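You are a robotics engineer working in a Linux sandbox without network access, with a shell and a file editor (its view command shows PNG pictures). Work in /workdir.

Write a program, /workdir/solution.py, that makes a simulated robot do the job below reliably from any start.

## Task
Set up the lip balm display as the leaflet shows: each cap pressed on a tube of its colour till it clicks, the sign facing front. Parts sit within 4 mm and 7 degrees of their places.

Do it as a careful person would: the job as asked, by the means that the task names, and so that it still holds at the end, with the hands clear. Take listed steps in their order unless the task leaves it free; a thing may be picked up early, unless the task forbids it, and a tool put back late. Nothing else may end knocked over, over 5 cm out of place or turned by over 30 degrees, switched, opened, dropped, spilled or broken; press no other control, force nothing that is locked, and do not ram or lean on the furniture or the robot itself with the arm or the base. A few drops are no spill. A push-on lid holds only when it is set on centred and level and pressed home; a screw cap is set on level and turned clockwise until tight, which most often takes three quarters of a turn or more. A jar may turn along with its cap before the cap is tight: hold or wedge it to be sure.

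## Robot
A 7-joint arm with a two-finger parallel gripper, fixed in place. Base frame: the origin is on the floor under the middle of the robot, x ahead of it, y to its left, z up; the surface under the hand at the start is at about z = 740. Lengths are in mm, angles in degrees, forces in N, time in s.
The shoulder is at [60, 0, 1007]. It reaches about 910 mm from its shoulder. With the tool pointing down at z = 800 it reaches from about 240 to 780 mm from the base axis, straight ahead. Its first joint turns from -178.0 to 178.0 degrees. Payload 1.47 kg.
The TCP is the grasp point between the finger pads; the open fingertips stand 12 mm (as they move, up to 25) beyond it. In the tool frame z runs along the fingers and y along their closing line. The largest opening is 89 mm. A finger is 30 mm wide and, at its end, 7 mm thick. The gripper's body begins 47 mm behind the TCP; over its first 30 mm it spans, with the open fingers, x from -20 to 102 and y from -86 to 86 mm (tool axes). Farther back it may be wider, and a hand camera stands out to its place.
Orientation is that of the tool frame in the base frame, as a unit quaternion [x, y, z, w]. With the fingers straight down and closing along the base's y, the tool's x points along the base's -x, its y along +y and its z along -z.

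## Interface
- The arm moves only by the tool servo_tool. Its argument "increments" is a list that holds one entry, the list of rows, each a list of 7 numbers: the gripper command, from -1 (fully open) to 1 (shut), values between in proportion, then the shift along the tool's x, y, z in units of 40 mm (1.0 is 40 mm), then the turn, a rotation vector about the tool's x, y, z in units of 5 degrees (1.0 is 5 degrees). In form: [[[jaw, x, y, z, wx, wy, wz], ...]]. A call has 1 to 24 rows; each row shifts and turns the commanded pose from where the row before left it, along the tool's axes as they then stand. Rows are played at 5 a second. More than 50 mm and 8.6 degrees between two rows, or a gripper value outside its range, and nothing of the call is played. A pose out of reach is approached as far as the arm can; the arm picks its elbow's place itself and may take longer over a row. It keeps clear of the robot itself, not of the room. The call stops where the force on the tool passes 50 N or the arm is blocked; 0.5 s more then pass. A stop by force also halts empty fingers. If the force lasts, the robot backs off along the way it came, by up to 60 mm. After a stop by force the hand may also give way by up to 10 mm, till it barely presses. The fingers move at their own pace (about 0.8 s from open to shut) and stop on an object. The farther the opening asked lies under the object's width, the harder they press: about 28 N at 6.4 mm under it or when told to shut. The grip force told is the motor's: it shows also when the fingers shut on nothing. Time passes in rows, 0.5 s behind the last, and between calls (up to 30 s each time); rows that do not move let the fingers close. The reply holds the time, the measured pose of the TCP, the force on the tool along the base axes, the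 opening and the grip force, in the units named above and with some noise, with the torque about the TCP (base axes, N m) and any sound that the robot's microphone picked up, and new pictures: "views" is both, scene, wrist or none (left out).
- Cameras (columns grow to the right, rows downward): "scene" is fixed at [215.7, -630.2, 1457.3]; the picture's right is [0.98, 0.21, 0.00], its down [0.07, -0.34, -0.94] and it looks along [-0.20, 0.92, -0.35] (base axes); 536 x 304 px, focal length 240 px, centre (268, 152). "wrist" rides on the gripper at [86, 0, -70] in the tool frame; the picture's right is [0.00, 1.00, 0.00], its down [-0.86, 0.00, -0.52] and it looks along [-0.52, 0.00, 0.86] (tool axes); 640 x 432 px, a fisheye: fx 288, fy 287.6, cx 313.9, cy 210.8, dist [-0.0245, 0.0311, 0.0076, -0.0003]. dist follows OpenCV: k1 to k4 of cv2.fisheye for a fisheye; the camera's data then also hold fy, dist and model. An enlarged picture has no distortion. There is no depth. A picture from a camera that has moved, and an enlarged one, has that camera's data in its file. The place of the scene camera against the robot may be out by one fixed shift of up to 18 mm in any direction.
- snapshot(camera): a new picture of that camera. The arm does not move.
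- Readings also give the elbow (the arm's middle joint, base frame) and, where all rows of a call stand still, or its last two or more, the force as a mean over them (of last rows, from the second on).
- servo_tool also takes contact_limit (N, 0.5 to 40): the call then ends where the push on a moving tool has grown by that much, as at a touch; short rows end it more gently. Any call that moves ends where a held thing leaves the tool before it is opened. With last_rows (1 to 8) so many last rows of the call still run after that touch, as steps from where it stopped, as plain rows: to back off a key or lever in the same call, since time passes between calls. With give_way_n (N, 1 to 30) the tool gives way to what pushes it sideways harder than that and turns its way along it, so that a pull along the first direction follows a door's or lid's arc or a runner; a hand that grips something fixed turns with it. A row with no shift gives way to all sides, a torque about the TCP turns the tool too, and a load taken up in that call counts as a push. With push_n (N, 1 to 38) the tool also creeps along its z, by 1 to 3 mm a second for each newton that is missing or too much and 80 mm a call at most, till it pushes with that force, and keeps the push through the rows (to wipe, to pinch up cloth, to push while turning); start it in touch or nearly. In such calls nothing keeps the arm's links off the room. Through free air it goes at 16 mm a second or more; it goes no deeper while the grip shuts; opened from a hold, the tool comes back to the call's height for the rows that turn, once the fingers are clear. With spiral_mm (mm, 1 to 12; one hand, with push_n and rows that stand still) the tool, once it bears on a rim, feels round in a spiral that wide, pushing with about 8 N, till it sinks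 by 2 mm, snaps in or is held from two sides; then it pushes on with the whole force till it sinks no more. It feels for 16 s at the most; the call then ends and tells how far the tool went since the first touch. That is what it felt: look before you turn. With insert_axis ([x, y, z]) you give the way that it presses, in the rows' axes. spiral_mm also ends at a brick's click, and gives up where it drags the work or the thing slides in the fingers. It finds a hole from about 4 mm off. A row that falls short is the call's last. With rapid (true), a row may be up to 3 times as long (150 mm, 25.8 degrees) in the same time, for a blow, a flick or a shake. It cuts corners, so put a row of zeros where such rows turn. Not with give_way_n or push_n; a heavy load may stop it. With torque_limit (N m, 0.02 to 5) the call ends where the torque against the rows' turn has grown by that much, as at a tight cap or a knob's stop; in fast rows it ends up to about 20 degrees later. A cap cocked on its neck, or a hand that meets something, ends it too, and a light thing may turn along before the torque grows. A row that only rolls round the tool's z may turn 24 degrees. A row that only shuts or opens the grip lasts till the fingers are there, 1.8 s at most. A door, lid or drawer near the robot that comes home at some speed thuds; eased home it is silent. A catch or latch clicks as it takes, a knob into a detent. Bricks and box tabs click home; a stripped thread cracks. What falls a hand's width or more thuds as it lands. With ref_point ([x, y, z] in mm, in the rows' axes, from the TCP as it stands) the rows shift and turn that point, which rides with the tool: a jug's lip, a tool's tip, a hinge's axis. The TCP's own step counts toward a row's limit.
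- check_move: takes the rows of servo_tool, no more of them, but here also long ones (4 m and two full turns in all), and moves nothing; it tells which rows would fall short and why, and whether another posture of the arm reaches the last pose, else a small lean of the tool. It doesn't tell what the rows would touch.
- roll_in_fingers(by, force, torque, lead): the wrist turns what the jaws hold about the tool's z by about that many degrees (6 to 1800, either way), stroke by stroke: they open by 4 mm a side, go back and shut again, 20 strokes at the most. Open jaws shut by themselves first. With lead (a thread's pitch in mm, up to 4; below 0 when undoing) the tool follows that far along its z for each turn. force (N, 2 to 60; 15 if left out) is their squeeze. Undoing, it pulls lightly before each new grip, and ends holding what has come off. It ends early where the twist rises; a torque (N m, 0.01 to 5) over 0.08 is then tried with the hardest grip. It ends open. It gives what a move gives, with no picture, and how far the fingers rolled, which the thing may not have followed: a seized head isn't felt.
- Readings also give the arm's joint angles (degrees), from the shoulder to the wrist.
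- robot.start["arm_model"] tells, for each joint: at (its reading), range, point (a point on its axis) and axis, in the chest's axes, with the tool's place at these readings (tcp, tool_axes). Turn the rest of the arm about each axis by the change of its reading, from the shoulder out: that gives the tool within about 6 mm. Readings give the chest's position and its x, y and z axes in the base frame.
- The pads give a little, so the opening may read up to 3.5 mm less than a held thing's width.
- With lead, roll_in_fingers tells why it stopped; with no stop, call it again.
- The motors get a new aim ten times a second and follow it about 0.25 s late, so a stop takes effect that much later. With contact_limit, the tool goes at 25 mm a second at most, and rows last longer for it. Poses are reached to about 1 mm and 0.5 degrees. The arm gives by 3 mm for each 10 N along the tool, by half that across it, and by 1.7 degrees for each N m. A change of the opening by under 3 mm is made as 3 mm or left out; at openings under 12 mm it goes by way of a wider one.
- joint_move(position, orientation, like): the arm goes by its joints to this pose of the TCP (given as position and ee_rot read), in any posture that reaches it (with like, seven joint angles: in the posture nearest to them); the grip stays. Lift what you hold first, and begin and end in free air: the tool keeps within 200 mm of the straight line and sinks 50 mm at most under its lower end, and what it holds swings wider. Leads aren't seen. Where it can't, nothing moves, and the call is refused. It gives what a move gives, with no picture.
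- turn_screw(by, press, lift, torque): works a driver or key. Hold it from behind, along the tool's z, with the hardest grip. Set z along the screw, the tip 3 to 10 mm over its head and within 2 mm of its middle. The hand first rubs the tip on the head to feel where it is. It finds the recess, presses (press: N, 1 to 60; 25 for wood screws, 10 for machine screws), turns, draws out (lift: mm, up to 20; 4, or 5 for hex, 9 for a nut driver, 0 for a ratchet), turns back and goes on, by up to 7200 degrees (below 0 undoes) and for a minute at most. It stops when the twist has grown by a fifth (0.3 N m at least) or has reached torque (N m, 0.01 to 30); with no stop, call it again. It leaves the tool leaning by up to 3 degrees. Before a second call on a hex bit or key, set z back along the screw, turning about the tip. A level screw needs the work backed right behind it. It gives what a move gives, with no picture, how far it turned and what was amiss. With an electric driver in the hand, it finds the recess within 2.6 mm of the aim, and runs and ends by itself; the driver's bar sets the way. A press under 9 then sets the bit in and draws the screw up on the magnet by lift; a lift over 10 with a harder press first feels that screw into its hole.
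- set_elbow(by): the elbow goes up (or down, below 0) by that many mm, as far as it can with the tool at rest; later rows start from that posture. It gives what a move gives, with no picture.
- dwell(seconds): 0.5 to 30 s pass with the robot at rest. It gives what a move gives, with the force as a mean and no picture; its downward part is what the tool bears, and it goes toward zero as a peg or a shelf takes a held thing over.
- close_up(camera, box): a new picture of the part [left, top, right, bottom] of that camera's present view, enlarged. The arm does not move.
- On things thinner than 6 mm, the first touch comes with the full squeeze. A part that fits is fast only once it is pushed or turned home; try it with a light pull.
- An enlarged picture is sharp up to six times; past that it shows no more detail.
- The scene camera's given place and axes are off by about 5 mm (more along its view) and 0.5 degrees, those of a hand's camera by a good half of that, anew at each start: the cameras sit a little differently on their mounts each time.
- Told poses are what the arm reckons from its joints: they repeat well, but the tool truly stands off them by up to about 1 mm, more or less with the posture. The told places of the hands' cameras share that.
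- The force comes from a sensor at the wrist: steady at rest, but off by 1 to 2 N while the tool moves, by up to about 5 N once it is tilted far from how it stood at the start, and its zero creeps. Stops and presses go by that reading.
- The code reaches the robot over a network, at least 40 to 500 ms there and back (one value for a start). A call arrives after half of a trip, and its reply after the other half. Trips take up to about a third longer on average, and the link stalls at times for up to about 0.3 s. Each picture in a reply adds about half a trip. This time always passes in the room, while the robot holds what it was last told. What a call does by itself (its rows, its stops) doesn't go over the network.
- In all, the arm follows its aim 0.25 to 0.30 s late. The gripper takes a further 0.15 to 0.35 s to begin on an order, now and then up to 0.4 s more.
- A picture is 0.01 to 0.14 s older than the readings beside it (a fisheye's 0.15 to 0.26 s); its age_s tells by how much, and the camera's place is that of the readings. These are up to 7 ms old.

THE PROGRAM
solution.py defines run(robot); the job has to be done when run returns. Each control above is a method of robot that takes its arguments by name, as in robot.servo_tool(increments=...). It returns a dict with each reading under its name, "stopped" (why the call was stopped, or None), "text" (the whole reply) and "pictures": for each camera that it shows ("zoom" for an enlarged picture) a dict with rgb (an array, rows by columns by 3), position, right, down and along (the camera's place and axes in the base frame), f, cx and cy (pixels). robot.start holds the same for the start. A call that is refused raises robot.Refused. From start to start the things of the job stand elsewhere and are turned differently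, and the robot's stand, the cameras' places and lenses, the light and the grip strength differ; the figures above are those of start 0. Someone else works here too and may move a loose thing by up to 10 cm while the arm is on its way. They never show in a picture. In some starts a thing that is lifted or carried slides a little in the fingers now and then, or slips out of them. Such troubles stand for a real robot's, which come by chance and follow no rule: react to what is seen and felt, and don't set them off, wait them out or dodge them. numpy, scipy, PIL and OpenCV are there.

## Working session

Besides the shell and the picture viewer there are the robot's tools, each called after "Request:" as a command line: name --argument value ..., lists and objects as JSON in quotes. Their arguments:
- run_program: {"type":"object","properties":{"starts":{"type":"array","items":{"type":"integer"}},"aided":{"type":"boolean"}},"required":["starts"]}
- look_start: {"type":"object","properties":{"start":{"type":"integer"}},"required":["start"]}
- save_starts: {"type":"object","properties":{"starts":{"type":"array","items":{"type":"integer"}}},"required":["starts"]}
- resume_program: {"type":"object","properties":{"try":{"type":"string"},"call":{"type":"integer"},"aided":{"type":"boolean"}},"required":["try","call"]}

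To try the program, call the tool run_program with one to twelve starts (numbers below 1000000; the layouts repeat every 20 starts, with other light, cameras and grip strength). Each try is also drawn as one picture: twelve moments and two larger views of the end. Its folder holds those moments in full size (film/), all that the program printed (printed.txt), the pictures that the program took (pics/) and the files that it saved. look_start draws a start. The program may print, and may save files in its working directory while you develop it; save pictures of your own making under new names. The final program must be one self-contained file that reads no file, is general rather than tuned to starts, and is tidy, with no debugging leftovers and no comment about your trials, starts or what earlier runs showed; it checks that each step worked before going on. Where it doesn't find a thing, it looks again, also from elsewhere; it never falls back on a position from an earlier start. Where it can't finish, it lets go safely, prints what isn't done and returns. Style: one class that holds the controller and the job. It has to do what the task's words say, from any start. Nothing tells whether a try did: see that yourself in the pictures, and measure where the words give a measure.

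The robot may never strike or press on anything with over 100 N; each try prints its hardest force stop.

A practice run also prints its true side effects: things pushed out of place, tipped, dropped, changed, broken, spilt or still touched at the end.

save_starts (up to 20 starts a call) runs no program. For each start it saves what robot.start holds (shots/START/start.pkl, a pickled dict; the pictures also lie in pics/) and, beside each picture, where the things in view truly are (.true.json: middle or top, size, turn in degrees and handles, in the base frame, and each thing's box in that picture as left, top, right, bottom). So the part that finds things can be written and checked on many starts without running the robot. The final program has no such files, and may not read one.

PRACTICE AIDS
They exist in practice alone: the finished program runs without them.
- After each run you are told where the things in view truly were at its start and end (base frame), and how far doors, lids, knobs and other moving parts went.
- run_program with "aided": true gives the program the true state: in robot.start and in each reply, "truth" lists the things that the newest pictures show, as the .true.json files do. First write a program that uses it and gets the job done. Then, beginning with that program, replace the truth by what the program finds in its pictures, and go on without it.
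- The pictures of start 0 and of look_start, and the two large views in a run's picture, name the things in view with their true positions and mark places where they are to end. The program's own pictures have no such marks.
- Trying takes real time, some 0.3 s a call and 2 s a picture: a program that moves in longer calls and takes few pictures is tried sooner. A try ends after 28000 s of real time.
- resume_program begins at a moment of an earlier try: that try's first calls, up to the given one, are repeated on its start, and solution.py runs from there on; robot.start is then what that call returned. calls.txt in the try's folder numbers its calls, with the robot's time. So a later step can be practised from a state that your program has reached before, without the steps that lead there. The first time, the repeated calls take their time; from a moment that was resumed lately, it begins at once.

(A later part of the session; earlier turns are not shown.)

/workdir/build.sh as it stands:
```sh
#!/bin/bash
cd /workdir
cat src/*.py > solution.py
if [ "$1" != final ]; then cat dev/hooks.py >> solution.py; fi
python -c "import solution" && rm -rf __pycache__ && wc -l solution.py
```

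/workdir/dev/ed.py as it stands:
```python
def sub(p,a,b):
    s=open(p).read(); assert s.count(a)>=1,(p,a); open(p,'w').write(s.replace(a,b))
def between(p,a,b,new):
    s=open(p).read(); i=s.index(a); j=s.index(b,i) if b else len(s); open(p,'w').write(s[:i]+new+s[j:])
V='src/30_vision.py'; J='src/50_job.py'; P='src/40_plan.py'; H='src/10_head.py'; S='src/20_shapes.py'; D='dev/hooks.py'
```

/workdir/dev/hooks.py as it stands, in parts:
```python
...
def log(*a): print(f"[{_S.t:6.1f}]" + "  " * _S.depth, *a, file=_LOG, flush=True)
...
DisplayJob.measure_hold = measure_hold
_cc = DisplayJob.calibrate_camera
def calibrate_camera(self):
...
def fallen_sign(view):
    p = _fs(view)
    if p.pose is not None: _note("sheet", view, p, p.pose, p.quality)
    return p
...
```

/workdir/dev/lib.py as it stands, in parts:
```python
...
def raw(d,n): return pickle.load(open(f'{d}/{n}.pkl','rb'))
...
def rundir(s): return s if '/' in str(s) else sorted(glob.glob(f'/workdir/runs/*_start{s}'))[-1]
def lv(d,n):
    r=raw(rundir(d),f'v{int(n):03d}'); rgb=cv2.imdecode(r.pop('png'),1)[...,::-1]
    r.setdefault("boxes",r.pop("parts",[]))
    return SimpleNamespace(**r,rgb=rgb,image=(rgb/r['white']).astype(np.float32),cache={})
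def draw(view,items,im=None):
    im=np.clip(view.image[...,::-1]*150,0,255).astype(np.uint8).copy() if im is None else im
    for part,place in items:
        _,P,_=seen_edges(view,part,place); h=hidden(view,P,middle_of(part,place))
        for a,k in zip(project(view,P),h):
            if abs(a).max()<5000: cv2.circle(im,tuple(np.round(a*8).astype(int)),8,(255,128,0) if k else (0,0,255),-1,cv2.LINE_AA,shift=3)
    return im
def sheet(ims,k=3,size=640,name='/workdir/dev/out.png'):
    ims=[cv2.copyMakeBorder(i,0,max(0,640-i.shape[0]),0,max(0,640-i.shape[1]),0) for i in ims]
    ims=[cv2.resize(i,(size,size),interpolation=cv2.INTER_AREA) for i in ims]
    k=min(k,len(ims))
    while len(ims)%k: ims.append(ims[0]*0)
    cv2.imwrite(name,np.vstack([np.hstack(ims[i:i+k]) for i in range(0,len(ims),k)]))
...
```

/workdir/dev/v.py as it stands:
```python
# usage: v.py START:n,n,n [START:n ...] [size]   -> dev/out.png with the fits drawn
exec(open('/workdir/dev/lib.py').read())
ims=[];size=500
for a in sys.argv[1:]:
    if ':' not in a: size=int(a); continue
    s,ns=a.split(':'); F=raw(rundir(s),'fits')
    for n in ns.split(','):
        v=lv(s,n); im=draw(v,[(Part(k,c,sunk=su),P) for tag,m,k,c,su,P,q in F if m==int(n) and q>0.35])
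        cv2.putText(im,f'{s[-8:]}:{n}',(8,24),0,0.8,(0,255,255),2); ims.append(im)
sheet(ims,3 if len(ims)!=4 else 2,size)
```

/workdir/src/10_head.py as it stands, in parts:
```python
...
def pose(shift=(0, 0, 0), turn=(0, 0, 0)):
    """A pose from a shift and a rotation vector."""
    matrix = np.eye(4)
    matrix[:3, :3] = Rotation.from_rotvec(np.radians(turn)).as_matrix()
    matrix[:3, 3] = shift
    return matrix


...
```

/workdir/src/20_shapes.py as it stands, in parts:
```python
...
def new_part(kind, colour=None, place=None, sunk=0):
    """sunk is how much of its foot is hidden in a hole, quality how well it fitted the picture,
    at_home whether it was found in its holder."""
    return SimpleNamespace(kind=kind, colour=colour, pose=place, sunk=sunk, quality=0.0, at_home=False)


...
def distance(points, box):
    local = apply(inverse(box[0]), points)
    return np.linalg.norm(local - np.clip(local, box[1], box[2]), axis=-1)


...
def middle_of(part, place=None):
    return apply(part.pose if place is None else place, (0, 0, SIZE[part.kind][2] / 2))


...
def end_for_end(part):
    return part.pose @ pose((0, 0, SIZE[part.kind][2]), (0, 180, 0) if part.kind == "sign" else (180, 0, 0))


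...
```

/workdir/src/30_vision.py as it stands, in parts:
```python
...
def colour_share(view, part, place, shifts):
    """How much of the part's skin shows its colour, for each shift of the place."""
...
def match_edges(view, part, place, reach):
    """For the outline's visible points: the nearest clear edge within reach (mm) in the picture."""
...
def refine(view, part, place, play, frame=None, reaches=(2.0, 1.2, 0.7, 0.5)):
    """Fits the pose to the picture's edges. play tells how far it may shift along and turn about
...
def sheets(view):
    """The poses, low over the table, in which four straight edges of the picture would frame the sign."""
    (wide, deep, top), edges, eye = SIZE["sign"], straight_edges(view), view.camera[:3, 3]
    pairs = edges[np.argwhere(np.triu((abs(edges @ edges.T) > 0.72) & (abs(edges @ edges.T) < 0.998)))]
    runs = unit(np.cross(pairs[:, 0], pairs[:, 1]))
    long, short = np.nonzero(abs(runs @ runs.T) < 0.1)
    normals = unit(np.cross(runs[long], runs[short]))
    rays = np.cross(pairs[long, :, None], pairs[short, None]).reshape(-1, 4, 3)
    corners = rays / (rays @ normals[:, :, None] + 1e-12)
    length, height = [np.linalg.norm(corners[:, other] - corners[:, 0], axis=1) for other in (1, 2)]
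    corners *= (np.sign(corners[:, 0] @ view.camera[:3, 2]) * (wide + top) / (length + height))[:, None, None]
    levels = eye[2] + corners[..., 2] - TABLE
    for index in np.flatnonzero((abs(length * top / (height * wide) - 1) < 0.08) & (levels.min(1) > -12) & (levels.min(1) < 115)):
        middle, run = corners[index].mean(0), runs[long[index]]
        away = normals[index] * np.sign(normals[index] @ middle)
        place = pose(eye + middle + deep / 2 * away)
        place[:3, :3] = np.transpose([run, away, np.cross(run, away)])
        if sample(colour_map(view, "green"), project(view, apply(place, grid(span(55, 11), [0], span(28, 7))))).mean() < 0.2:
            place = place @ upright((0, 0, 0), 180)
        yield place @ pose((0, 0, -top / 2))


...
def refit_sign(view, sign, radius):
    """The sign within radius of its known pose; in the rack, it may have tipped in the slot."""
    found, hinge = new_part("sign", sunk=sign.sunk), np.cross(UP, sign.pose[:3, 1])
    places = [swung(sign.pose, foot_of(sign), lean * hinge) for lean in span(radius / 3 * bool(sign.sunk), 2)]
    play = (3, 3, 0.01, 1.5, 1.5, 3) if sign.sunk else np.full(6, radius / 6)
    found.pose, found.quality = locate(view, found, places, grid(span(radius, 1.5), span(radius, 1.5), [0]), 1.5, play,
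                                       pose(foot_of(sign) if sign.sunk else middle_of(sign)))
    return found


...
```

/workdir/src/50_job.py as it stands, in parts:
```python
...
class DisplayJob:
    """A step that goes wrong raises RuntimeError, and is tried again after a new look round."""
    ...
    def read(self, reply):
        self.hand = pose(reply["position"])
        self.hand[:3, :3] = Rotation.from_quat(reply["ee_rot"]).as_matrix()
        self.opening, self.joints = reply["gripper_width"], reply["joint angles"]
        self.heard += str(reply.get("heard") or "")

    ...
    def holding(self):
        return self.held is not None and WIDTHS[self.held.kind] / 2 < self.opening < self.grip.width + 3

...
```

```bash
cd /workdir && grep -v "loc v" runs/054_start127/log.txt | cut -c1-230 | head -150
```

```text
[   0.0] > unwind call 1
[ 829.9] > find_stand call 3
[ 832.4] > calibrate_camera call 5
[ 839.4]   > unwind call 7
[ 861.3] mount [-2.98 -2.61  7.  ] [-0.23  0.54 -0.19] [ 438.2 -237.9  740. ] yaw 8.9 lean 0.0
[ 861.3] > take_stock call 20
[ 877.0]   sheet v15 sign  [ 579.1 -424.5  739.7] yaw 93.1 lean 70.7 q 0.95 err [-0.9 -2.1 -1.7] tilt 108 yaw -87.0
[ 889.0]   sheet v27 sign  [ 580.3 -421.7  742.2] yaw 93.5 lean 71.3 q 1.00 err [0.2 0.2 0.5] tilt 108 yaw -87.0
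[ 889.0] > do_step sign  call 45
[ 889.0]   > stand_sign_up sign call 45
[ 889.0]     > pick sign   call 45
[ 889.0]       grip none
[ 889.0]       grip none
[ 905.9]       hollowness (right way round) v28 -1.16
[ 905.9]   > stand_sign_up sign call 47
[ 905.9]     > pick sign   call 47
[ 905.9]       grip none
[ 905.9]       grip [ 558. -419.  780.] roll -134 pitch 32*-1 open 78.0 cost 6.0 strain 2.7
[ 905.9]          bend 0.66 edgewise True
[ 907.9]       hollowness (right way round) v29 1.18
[ 907.9]       grip none
[ 907.9]       grip [ 558. -419.  780.] roll -134 pitch 32*-1 open 78.0 cost 6.0 strain 2.7
[ 907.9]          bend 0.66 edgewise True
[ 915.2]       !! the sign is not where it was
[ 915.2]     !! the sign is not where it was
[ 915.2]   !! the sign is not where it was
[ 915.2] > get_clear call 52
[ 921.4]   > unwind call 54
[ 927.2] > do_step sign  call 56
[ 927.2]   > find_stand call 56
[ 934.7]   > inspect sign call 59
[ 934.7]   > take_stock call 60
[ 946.2]     sheet v41 sign  [ 579.2 -424.8  739.7] yaw 93.1 lean 70.7 q 0.93 err [-0.8 -2.3 -1.7] tilt 108 yaw -87.0
[ 957.1]     sheet v51 sign  [ 579.9 -421.9  742.6] yaw 93.5 lean 71.2 q 0.95 err [-0.1  0.1  0.9] tilt 108 yaw -87.0
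[ 957.1]   > stand_sign_up sign call 82
[ 957.1]     > pick sign   call 82
[ 957.1]       grip none
[ 957.1]       grip none
[ 970.3]       hollowness (right way round) v52 -1.19
[ 970.3]   > stand_sign_up sign call 84
[ 970.3]     > pick sign   call 84
[ 970.3]       grip none
[ 970.3]       grip none
[ 972.3]       hollowness (right way round) v53 1.09
[ 972.3]       grip none
[ 972.3]       grip none
[ 972.3]   > stand_sign_up sign call 86
[ 972.3]     > pick sign   call 86
[ 972.3]       grip none
[ 972.3]       grip none
[ 974.2]       hollowness (right way round) v54 0.92
[ 974.2]       grip none
[ 974.2]       grip none
[ 974.2]   > stand_sign_up sign call 88
[ 974.2]     > pick sign   call 88
[ 974.2]       grip none
[ 974.2]       grip none
[ 976.2]       hollowness (right way round) v55 0.92
[ 976.2]       grip none
[ 976.2]       grip none
[ 976.2]   > stand_sign_up sign call 90
[ 976.2]     > pick sign   call 90
[ 976.2]       grip none
[ 976.2]       grip none
[ 978.2]       hollowness (right way round) v56 0.71
[ 978.2]       grip none
[ 978.2]       grip [ 559. -459.  778.] roll -137 pitch 35*-1 open 78.0 cost 8.25 strain 2.9
[ 978.2]          bend 0.62 edgewise True
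[ 985.5]       !! the sign is not where it was
[ 985.5]     !! the sign is not where it was
[ 985.5]   !! the sign is not where it was
[ 985.5] > get_clear call 95
[ 991.4]   > unwind call 97
[ 997.1] > do_step sign  call 99
[ 997.1]   > find_stand call 99
[1004.9]   > inspect sign call 102
[1004.9]   > take_stock call 103
[1015.8]     sheet v68 sign  [ 579.5 -424.7  739.4] yaw 93.0 lean 70.7 q 0.93 err [-0.5 -2.3 -2. ] tilt 108 yaw -87.0
[1027.6]     sheet v78 sign  [ 580.3 -421.8  742.5] yaw 93.5 lean 71.2 q 0.97 err [0.2 0.2 0.7] tilt 108 yaw -87.0
[1027.6]   > stand_sign_up sign call 125
[1027.6]     > pick sign   call 125
[1027.6]       grip none
[1027.6]       grip none
[1043.8]       hollowness (right way round) v79 -1.15
[1043.8]   > stand_sign_up sign call 127
[1043.8]     > pick sign   call 127
[1043.8]       grip none
[1043.8]       grip [ 558. -418.  779.] roll -134 pitch 32*-1 open 78.0 cost 6.0 strain 2.7
[1043.8]          bend 0.67 edgewise True
[1045.8]       hollowness (right way round) v80 1.16
[1045.8]       grip none
[1045.8]       grip [ 558. -419.  780.] roll -134 pitch 32*-1 open 78.0 cost 6.0 strain 2.6
[1045.8]          bend 0.67 edgewise True
[1053.2]       !! the sign is not where it was
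[1053.2]     !! the sign is not where it was
[1053.2]   !! the sign is not where it was
[1053.2] > get_clear call 132
[1059.4]   > unwind call 134
[1065.0] > do_step sign  call 136
[1065.0]   > find_stand call 136
[1072.6]   > inspect sign call 139
[1072.6]   > take_stock call 140
[1084.8]     sheet v92 sign  [ 579.7 -424.3  739.5] yaw 93.1 lean 70.7 q 0.91 err [-0.2 -1.9 -1.9] tilt 108 yaw -87.0
[1096.4]     sheet v102 sign  [ 580.2 -421.9  742.1] yaw 93.5 lean 71.3 q 0.98 err [0.2 0.  0.3] tilt 108 yaw -87.0
[1096.4]   > stand_sign_up sign call 162
[1096.4]     > pick sign   call 162
[1096.4]       grip none
[1096.4]       grip none
[1109.9]       hollowness (right way round) v103 -1.16
[1109.9]   > stand_sign_up sign call 164
[1109.9]     > pick sign   call 164
[1109.9]       grip none
[1109.9]       grip none
[1111.9]       hollowness (right way round) v104 1.17
[1111.9]       grip none
[1111.9]       grip none
[1111.9]   > stand_sign_up sign call 166
[1111.9]     > pick sign   call 166
[1111.9]       grip none
[1111.9]       grip none
[1113.9]       hollowness (right way round) v105 1.19
[1113.9]       grip none
[1113.9]       grip none
[1113.9]   > stand_sign_up sign call 168
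[1113.9]     > pick sign   call 168
[1113.9]       grip none
[1113.9]       grip none
[1115.9]       hollowness (right way round) v106 0.71
[1115.9]       grip none
[1115.9]       grip none
[1115.9]   > stand_sign_up sign call 170
[1115.9]     > pick sign   call 170
[1115.9]       grip none
[1115.9]       grip none
[1117.9]       hollowness (right way round) v107 1.09
[1117.9]       grip none
[1117.9]       grip none
[1117.9]   > stand_sign_up sign call 172
[1117.9]     > pick sign   call 172
[1117.9]       grip none
[1117.9]       grip none
[1119.8]       hollowness (right way round) v108 1.13
[1119.8]       grip none
[1119.8]       grip none
[1119.8]   > stand_sign_up sign call 174
[1119.8]     > pick sign   call 174
[1119.8]       grip none
[1119.8]       grip none
[1121.8]       hollowness (right way round) v109 0.84
[1121.8]       grip none
```

View /workdir/runs/054_start127/film.png

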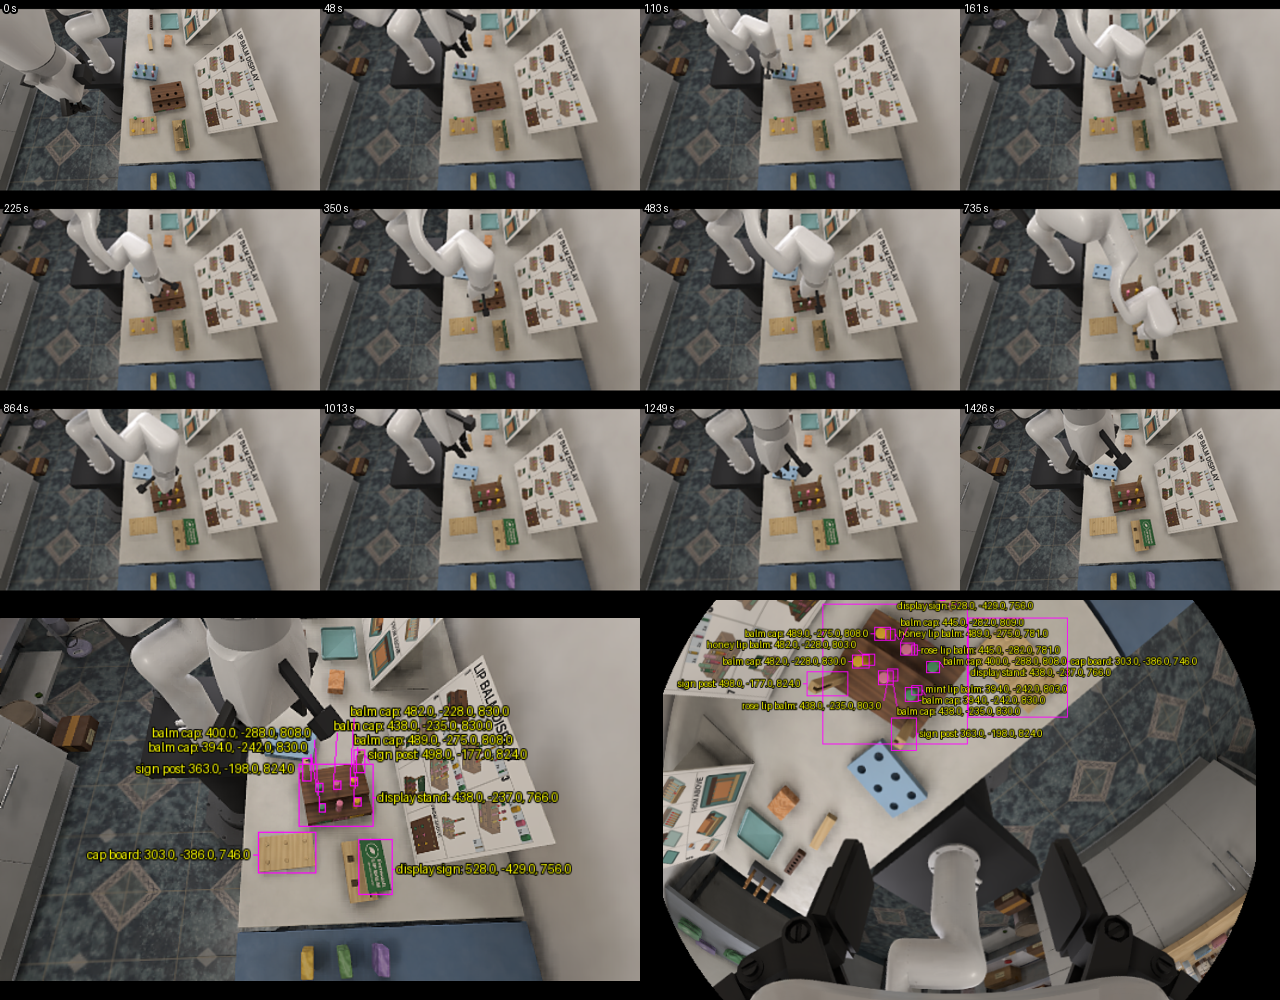

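```bash
cd /workdir && grep -v "loc v" runs/054_start127/log.txt | cut -c1-260 | tail -42; grep "v30 \|v57 " runs/054_start127/log.txt; python dev/v.py 127:28,29,30,57 600
```

```text
[1304.4]          bend 0.56 edgewise True
[1310.7]       !! the sign is not where it was
[1310.7]     !! the sign is not where it was
[1310.7]   !! the sign is not where it was
[1310.7] > get_clear call 306
[1316.8]   > unwind call 308
[1322.5] > do_step sign  call 310
[1322.5]   > find_stand call 310
[1330.4]   > inspect sign call 313
[1330.4]   > take_stock call 314
[1341.9]     sheet v202 sign  [ 579.3 -424.4  739.7] yaw 93.1 lean 70.7 q 0.94 err [-0.7 -2.  -1.7] tilt 108 yaw -87.0
[1353.3]     sheet v212 sign  [ 580.2 -421.8  742.5] yaw 93.5 lean 71.2 q 0.98 err [0.1 0.2 0.7] tilt 108 yaw -87.0
[1353.3]   > stand_sign_up sign call 336
[1353.3]     > pick sign   call 336
[1353.3]       grip none
[1353.3]       grip none
[1369.7]       hollowness (right way round) v213 -0.73
[1369.7]   > stand_sign_up sign call 339
[1369.7]     > pick sign   call 339
[1369.7]       grip none
[1369.7]       grip [ 554. -418.  778.] roll -134 pitch 30*-1 open 78.0 cost 6.0 strain 2.6
[1369.7]          bend 0.68 edgewise True
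[1369.7]       > unwind call 339
[1378.3]       hollowness (right way round) v214 1.16
[1378.3]       grip none
[1378.3]       grip [ 557. -418.  778.] roll -133 pitch 29*-1 open 78.0 cost 6.0 strain 2.5
[1378.3]          bend 0.7 edgewise True
[1392.0]       call 348 {'contact_limit': 3} p [559.9, -413.9, 791.1] F [0.1, -0.2, -0.2] w 77.5 q [  -2   78  -33   60 -109] |  | 
[1397.5]       call 349 {'contact_limit': 3} p [554.6, -413.6, 774.6] F [0.4, -0.4, 0.5] w 77.5 q [  -2   80  -34   57 -108] | row 22: touch | 
[1401.1]       !! the sign is not in the fingers
[1401.1]     !! the sign is not in the fingers
[1401.1]   !! the sign is not in the fingers
[1401.1] > withdraw  call 351
[1401.1]   > put_down call 351
[1401.1]     > set_in_rack  call 351
[1414.2]       !! the sign is not in the fingers
[1414.2]     !! the sign is not in the fingers
[1414.2]   !! the sign is not in the fingers
[1414.2] > get_clear call 357
[1419.1]   > unwind call 359
[1424.3] > withdraw  call 361
[1425.6] end cpu 156
[ 915.2]       loc v30 sign  [ 514.4 -426.2  770.1] yaw -86.4 lean 109.4 q 0.40 err [ 0.4 -0.4  5.5] tilt 108 yaw -87.0
[ 985.5]       loc v57 sign  [ 515.4 -430.4  766.9] yaw -84.0 lean 110.9 q 0.52 err [ 1.  -3.6  1.4] tilt 108 yaw -87.0
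```

View /workdir/dev/out.png

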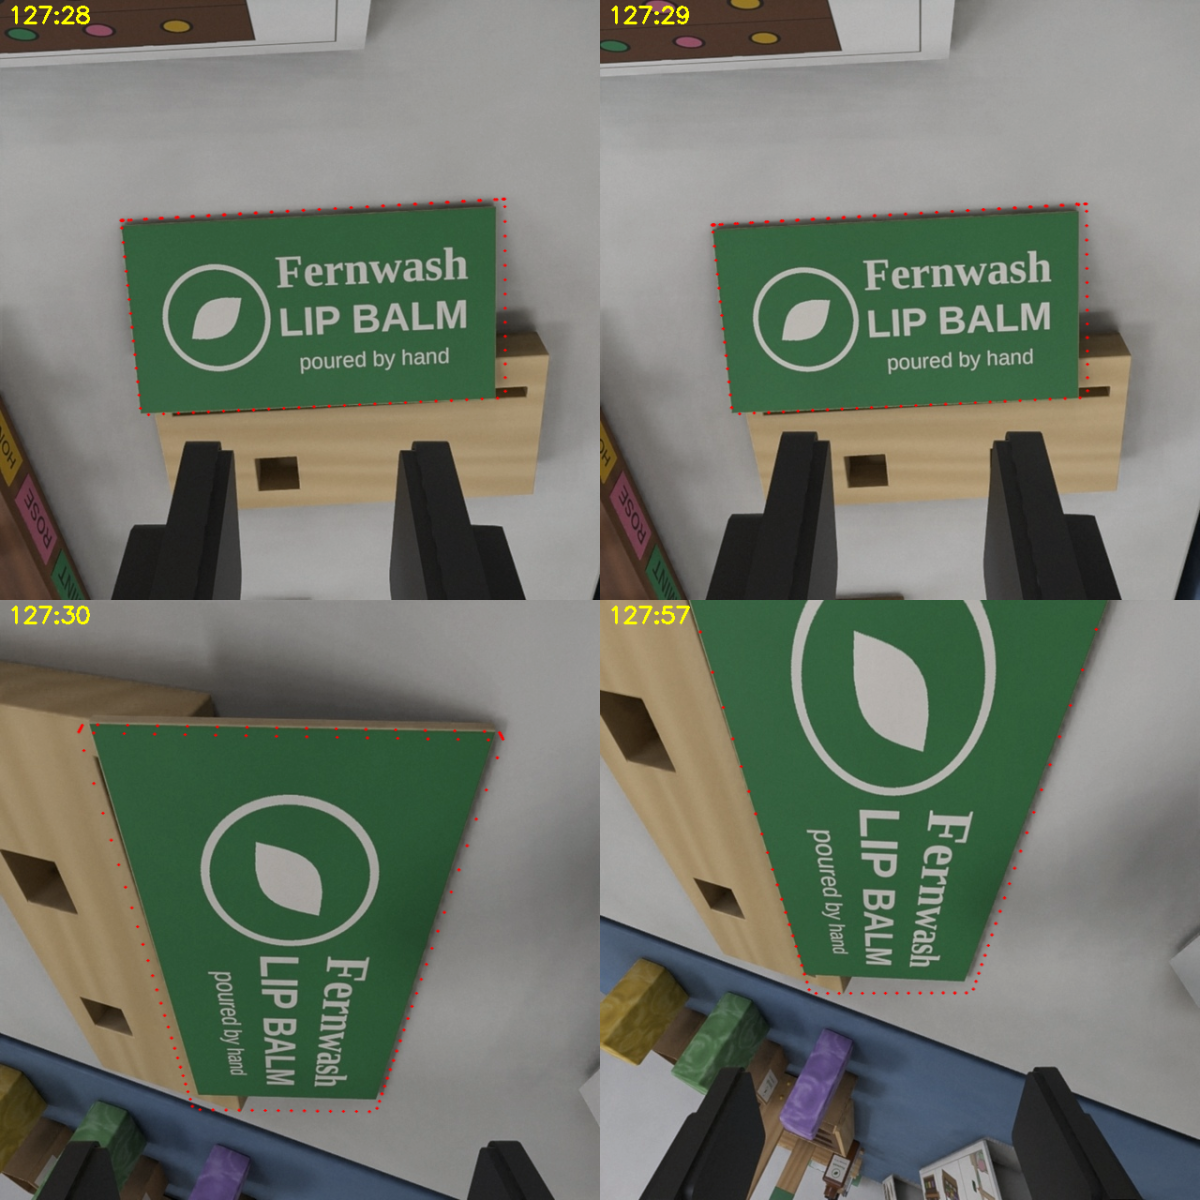

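```bash
cd /workdir && grep "v2[789] \|v30 " runs/054_start127/log.txt | cut -c1-200; cat > dev/t1.py <<'E'
exec(open('/workdir/dev/lib.py').read())
F=raw(rundir(127),'fits')
P0=[P for tag,m,k,c,su,P,q in F if m==27 and tag=='sheet'][0]
ims=[]
for n in (27,28,29,30,57):
    v=lv(127,n); t=[t for t in v.truth if 'display sign' in t['name']][0]
    s=new_part('sign',place=P0)
    f=fallen_sign(v)
    print(n,'sheet',f.pose is not None and (middle_of(f)-t['centre']).round(1),f.quality, 'cam',v.camera[:3,3].round(0), v.focal)
    P,q=refine(v,s,P0,(3,3,3,2,2,2),pose(middle_of(s)),(3,2,1,.7,.5)); print('   refine',(middle_of(s,P)-t['centre']).round(1),q)
    ims.append(draw(v,[(s,P0)]))
sheet(ims,3,500)
E
python dev/t1.py
```

```text
[ 889.0]   sheet v27 sign  [ 580.3 -421.7  742.2] yaw 93.5 lean 71.3 q 1.00 err [0.2 0.2 0.5] tilt 108 yaw -87.0
[ 905.9]       loc v28 sign  [ 584.1 -425.1  746.9] yaw 93.8 lean 70.2 q 0.69 err [ 4.3 -3.1  5.7] tilt 108 yaw -87.0
[ 905.9]       hollowness (right way round) v28 -1.16
[ 907.9]       loc v29 sign  [ 518.1 -429.6  770.5] yaw -86.2 lean 109.8 q 0.73 err [ 4.  -3.5  5.7] tilt 108 yaw -87.0
[ 907.9]       hollowness (right way round) v29 1.18
[ 915.2]       loc v30 sign  [ 514.4 -426.2  770.1] yaw -86.4 lean 109.4 q 0.40 err [ 0.4 -0.4  5.5] tilt 108 yaw -87.0
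27 sheet [0.2 0.2 0.4] 1.0 cam [ 416. -498. 1059.] [791.9 791.9]
   refine [0.2 0.2 0.5] 1.0
28 sheet [-0.  -1.7  0.1] 0.9454545454545454 cam [ 674. -422.  990.] [785.3 785.3]
   refine [ 1.5 -1.8  0.9] 0.6578947368421053
29 sheet [ 0.5 -3.2  2.1] 0.7818181818181819 cam [ 678. -425.  990.] [773.9 773.9]
   refine [ 1.8 -1.8  1.5] 0.6842105263157895Traceback (most recent call last):
  File "/workdir/dev/t1.py", line 8, in <module>
    f=fallen_sign(v)
  File "/workdir/src/30_vision.py", line 244, in fallen_sign
    likely = sorted((place for place in sheets(view) if colour_share(view, sign, place, np.zeros((1, 3)))[0] > 0.5),
             ~~~~~~^^^^^^^^^^^^^^^^^^^^^^^^^^^^^^^^^^^^^^^^^^^^^^^^^^^^^^^^^^^^^^^^^^^^^^^^^^^^^^^^^^^^^^^^^^^^^^^^^
                    key=lambda place: -match_edges(view, sign, place, 1.5).weight.sum())[:6]
                    ^^^^^^^^^^^^^^^^^^^^^^^^^^^^^^^^^^^^^^^^^^^^^^^^^^^^^^^^^^^^^^^^^^^^
  File "/workdir/src/30_vision.py", line 244, in <genexpr>
    likely = sorted((place for place in sheets(view) if colour_share(view, sign, place, np.zeros((1, 3)))[0] > 0.5),
                                                        ~~~~~~~~~~~~^^^^^^^^^^^^^^^^^^^^^^^^^^^^^^^^^^^^^
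  File "/workdir/src/30_vision.py", line 108, in colour_share
    colour, points = skin(part.kind, part.colour, apply(inverse(place), view.camera[:3, 3]))
                                                        ~~~~~~~^^^^^^^
  File "/workdir/src/10_head.py", line 112, in inverse
    return np.linalg.inv(matrix)
           ~~~~~~~~~~~~~^^^^^^^^
    ainv = _umath_linalg.inv(a, signature=signature)
    raise LinAlgError("Singular matrix")
numpy.linalg.LinAlgError: Singular matrix
```

View /workdir/dev/out.png

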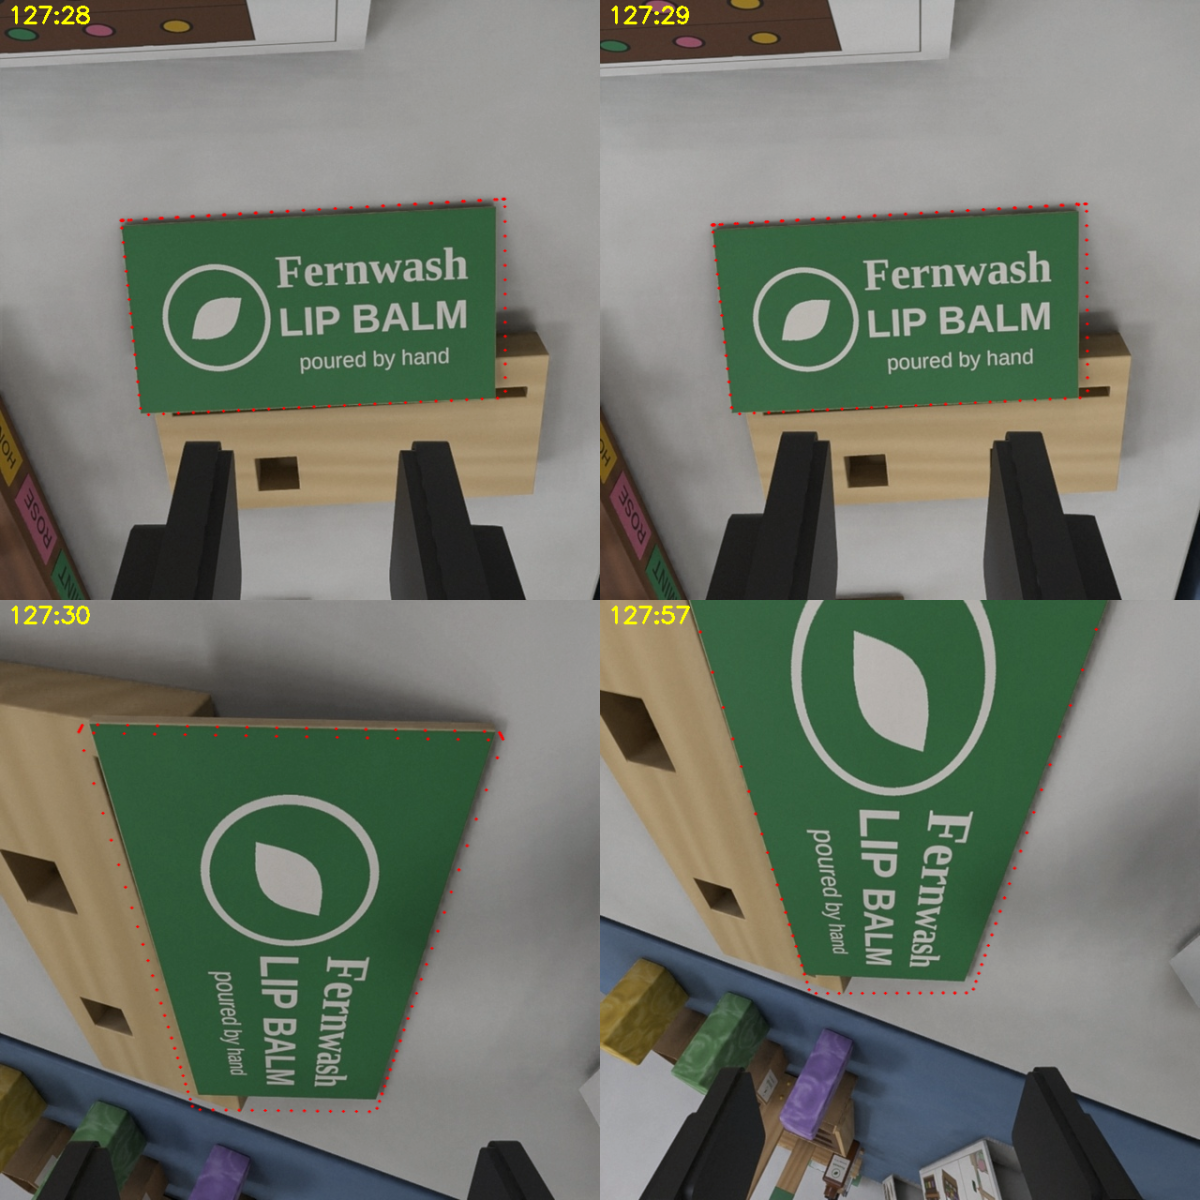

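```bash
cd /workdir && cat > dev/e.py <<'E'
exec(open('dev/ed.py').read())
sub(V,'''    for index in np.flatnonzero((abs(length * top / (height * wide) - 1) < 0.08) & (levels.min(1) > -12) & (levels.min(1) < 115)):
        middle, run''','''    in_front = (corners @ view.camera[:3, 2]).min(1) > 40
    for index in np.flatnonzero(in_front & (abs(length * top - height * wide) < 0.08 * height * wide)
                                & (levels.min(1) > -12) & (levels.min(1) < 115)):
        middle, run''')
sub(V,"(wide + top) / (length + height))","(wide + top) / (length + height + 1e-12))")
E
python dev/e.py; python dev/t1.py
```

```text
27 sheet [0.2 0.2 0.4] 1.0 cam [ 416. -498. 1059.] [791.9 791.9]
   refine [0.2 0.2 0.5] 1.0
28 sheet [-0.  -1.7  0.1] 0.9454545454545454 cam [ 674. -422.  990.] [785.3 785.3]
   refine [ 1.5 -1.8  0.9] 0.6578947368421053
29 sheet [ 0.5 -3.2  2.1] 0.7818181818181819 cam [ 678. -425.  990.] [773.9 773.9]
   refine [ 1.8 -1.8  1.5] 0.6842105263157895
30 sheet False 0.0 cam [ 570. -316.  842.] [532.3 532.3]
   refine [ 0.1 -0.1  0.5] 0.37000000551342965
57 sheet False 0.0 cam [ 571. -355.  837.] [393.3 393.3]
   refine [-0.5 -2.   0.4] 0.8392857142857143
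```

```bash
cd /workdir && cat > dev/t1.py <<'E'
exec(open('/workdir/dev/lib.py').read())
F=raw(rundir(127),'fits')
P0=[P for tag,m,k,c,su,P,q in F if m==27 and tag=='sheet'][0]
ims=[]
for n in (29,30):
    v=lv(127,n); t=[t for t in v.truth if 'display sign' in t['name']][0]
    s=new_part('sign',place=P0)
    for PP in (P0,end_for_end(s)):
      P,q=refine(v,s,PP,(3,3,3,2,2,2),pose(middle_of(s)),(3,2,1,.7,.5)); m=match_edges(v,s,P,.5); print(n,'   refine',(middle_of(s,P)-t['centre']).round(1),q,m.share,colour_share(v,s,P,np.zeros((1,3))))
    ims.append(draw(v,[(s,P)]))
sheet(ims,2,800)
E
python dev/t1.py
```

```text
29    refine [ 1.8 -1.8  1.5] 0.6842105263157895 0.6842105263157895 [0.74]
29    refine [ 1.8 -1.8  1.5] 0.6842105263157895 0.6842105263157895 [0.92]
30    refine [ 0.1 -0.1  0.5] 0.37000000551342965 0.925 [0.]
30    refine [ 0.1 -0.1  0.5] 0.37000000551342965 0.925 [0.]
```

View /workdir/dev/out.png

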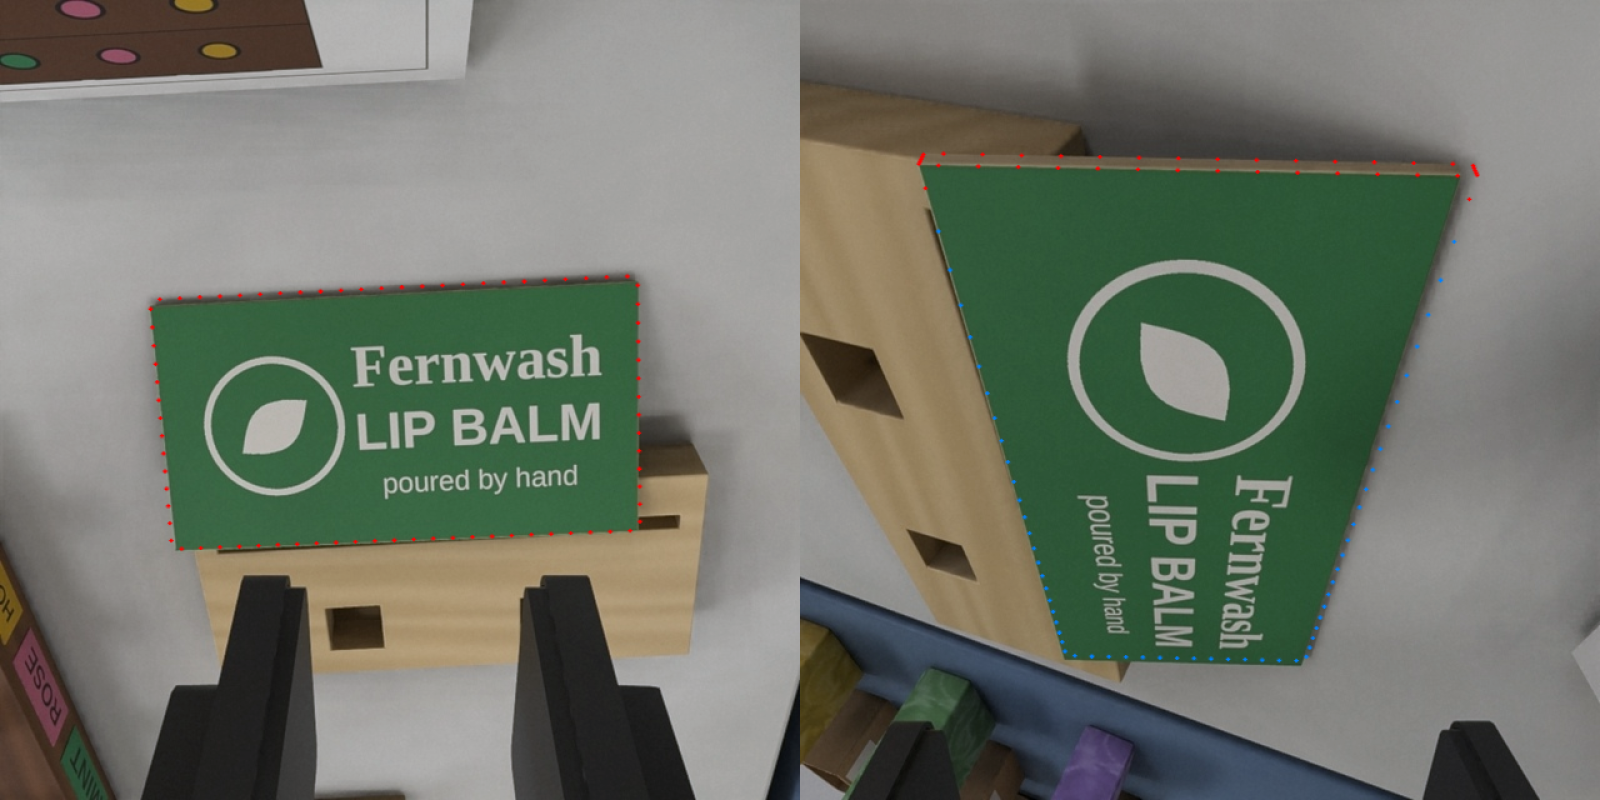

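```bash
cd /workdir && cat > dev/e.py <<'E'
exec(open('dev/ed.py').read())
sub(V,'''    play = (3, 3, 0.01, 1.5, 1.5, 3) if sign.sunk else np.full(6, radius / 6)
''','''    play = (3, 3, 0.01, 1.5, 1.5, 3) if sign.sunk else (2, 2, 0.2, 0.2, 0.2, 1)
    view.boxes = [box for box in view.boxes if distance(middle_of(sign), box) > 4]
''')
sub(D,'''_cc = DisplayJob.calibrate_camera''','''_ch = DisplayJob.check_hold
def check_hold(self):
    if not self.holding() or self.held.kind == "sign": log("opening", self.opening, "grip force", _S.last.get("grip_force"))
    _ch(self)
DisplayJob.check_hold = check_hold
_cc = DisplayJob.calibrate_camera''')
E
python dev/e.py; ./build.sh
```

```text
1875 solution.py
```

Request:
run_program --starts '[129]'

```text
start 129: the program ran to its end; ended at 628 s after 346 calls; force stops 0; side effects: none; picture: runs/055_start129/film.png
truly, at the start (base frame, mm): display stand middle [498.0, 237.0, 766.0], turned 60.0 degrees; mint lip balm middle [334.0, 361.0, 776.0], turned -113.0 degrees; rose lip balm middle [266.0, 368.0, 776.0], turned -88.0 degrees; honey lip balm middle [347.0, 428.0, 776.0], turned -63.0 degrees; mint lip balm middle [294.0, 331.0, 776.0], turned -38.0 degrees; rose lip balm middle [374.0, 391.0, 776.0], turned -13.0 degrees; honey lip balm middle [307.0, 398.0, 776.0], turned 12.0 degrees; sign post middle [685.0, 136.0, 806.0], turned -47.0 degrees; sign post middle [726.0, 92.0, 806.0], turned -137.0 degrees; display sign middle [732.0, 139.0, 781.0], turned -47.0 degrees; balm cap middle [509.0, 17.0, 757.0], turned 129.0 degrees; balm cap middle [616.0, 44.0, 757.0], turned 129.0 degrees; balm cap middle [577.0, 13.0, 757.0], turned 129.0 degrees; balm cap middle [587.0, 80.0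, 757.0], turned 129.0 degrees; balm cap middle [548.0, 48.0, 757.0], turned 129.0 degrees; balm cap middle [538.0, -19.0, 757.0], turned 129.0 degrees
truly, at the end (base frame, mm): display stand middle [498.0, 237.0, 766.0], turned 60.0 degrees; mint lip balm middle [515.0, 175.0, 781.0], turned 169.0 degrees; rose lip balm middle [496.0, 238.0, 803.0], turned -98.0 degrees; honey lip balm middle [559.0, 253.0, 781.0], turned -144.0 degrees; mint lip balm middle [474.0, 199.0, 803.0], turned -132.0 degrees; honey lip balm middle [519.0, 277.0, 803.0], turned -62.0 degrees; sign post middle [420.0, 202.0, 825.0], turned 60.0 degrees; sign post middle [489.0, 320.0, 824.0], turned -120.0 degrees; display sign middle [454.0, 260.0, 875.0], turned 60.0 degrees; balm cap middle [474.0, 199.0, 830.0], turned 167.0 degrees; balm cap middle [537.0, 214.0, 808.0], turned 126.0 degrees; balm cap middle [559.0, 253.0, 808.0], turned 99.0 degrees; balm cap middle [515.0, 175.0, 808.0], turned 128.0 degrees; balm cap middle [496.0, 238.0, 830.0], turned 160.0 degrees; balm cap middle [519.0, 277.0, 830.0], turned -178.0 degrees; pouring block middle [320.0, 379.0, 750.0], turned -53.0 degrees
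The display is set up.
```

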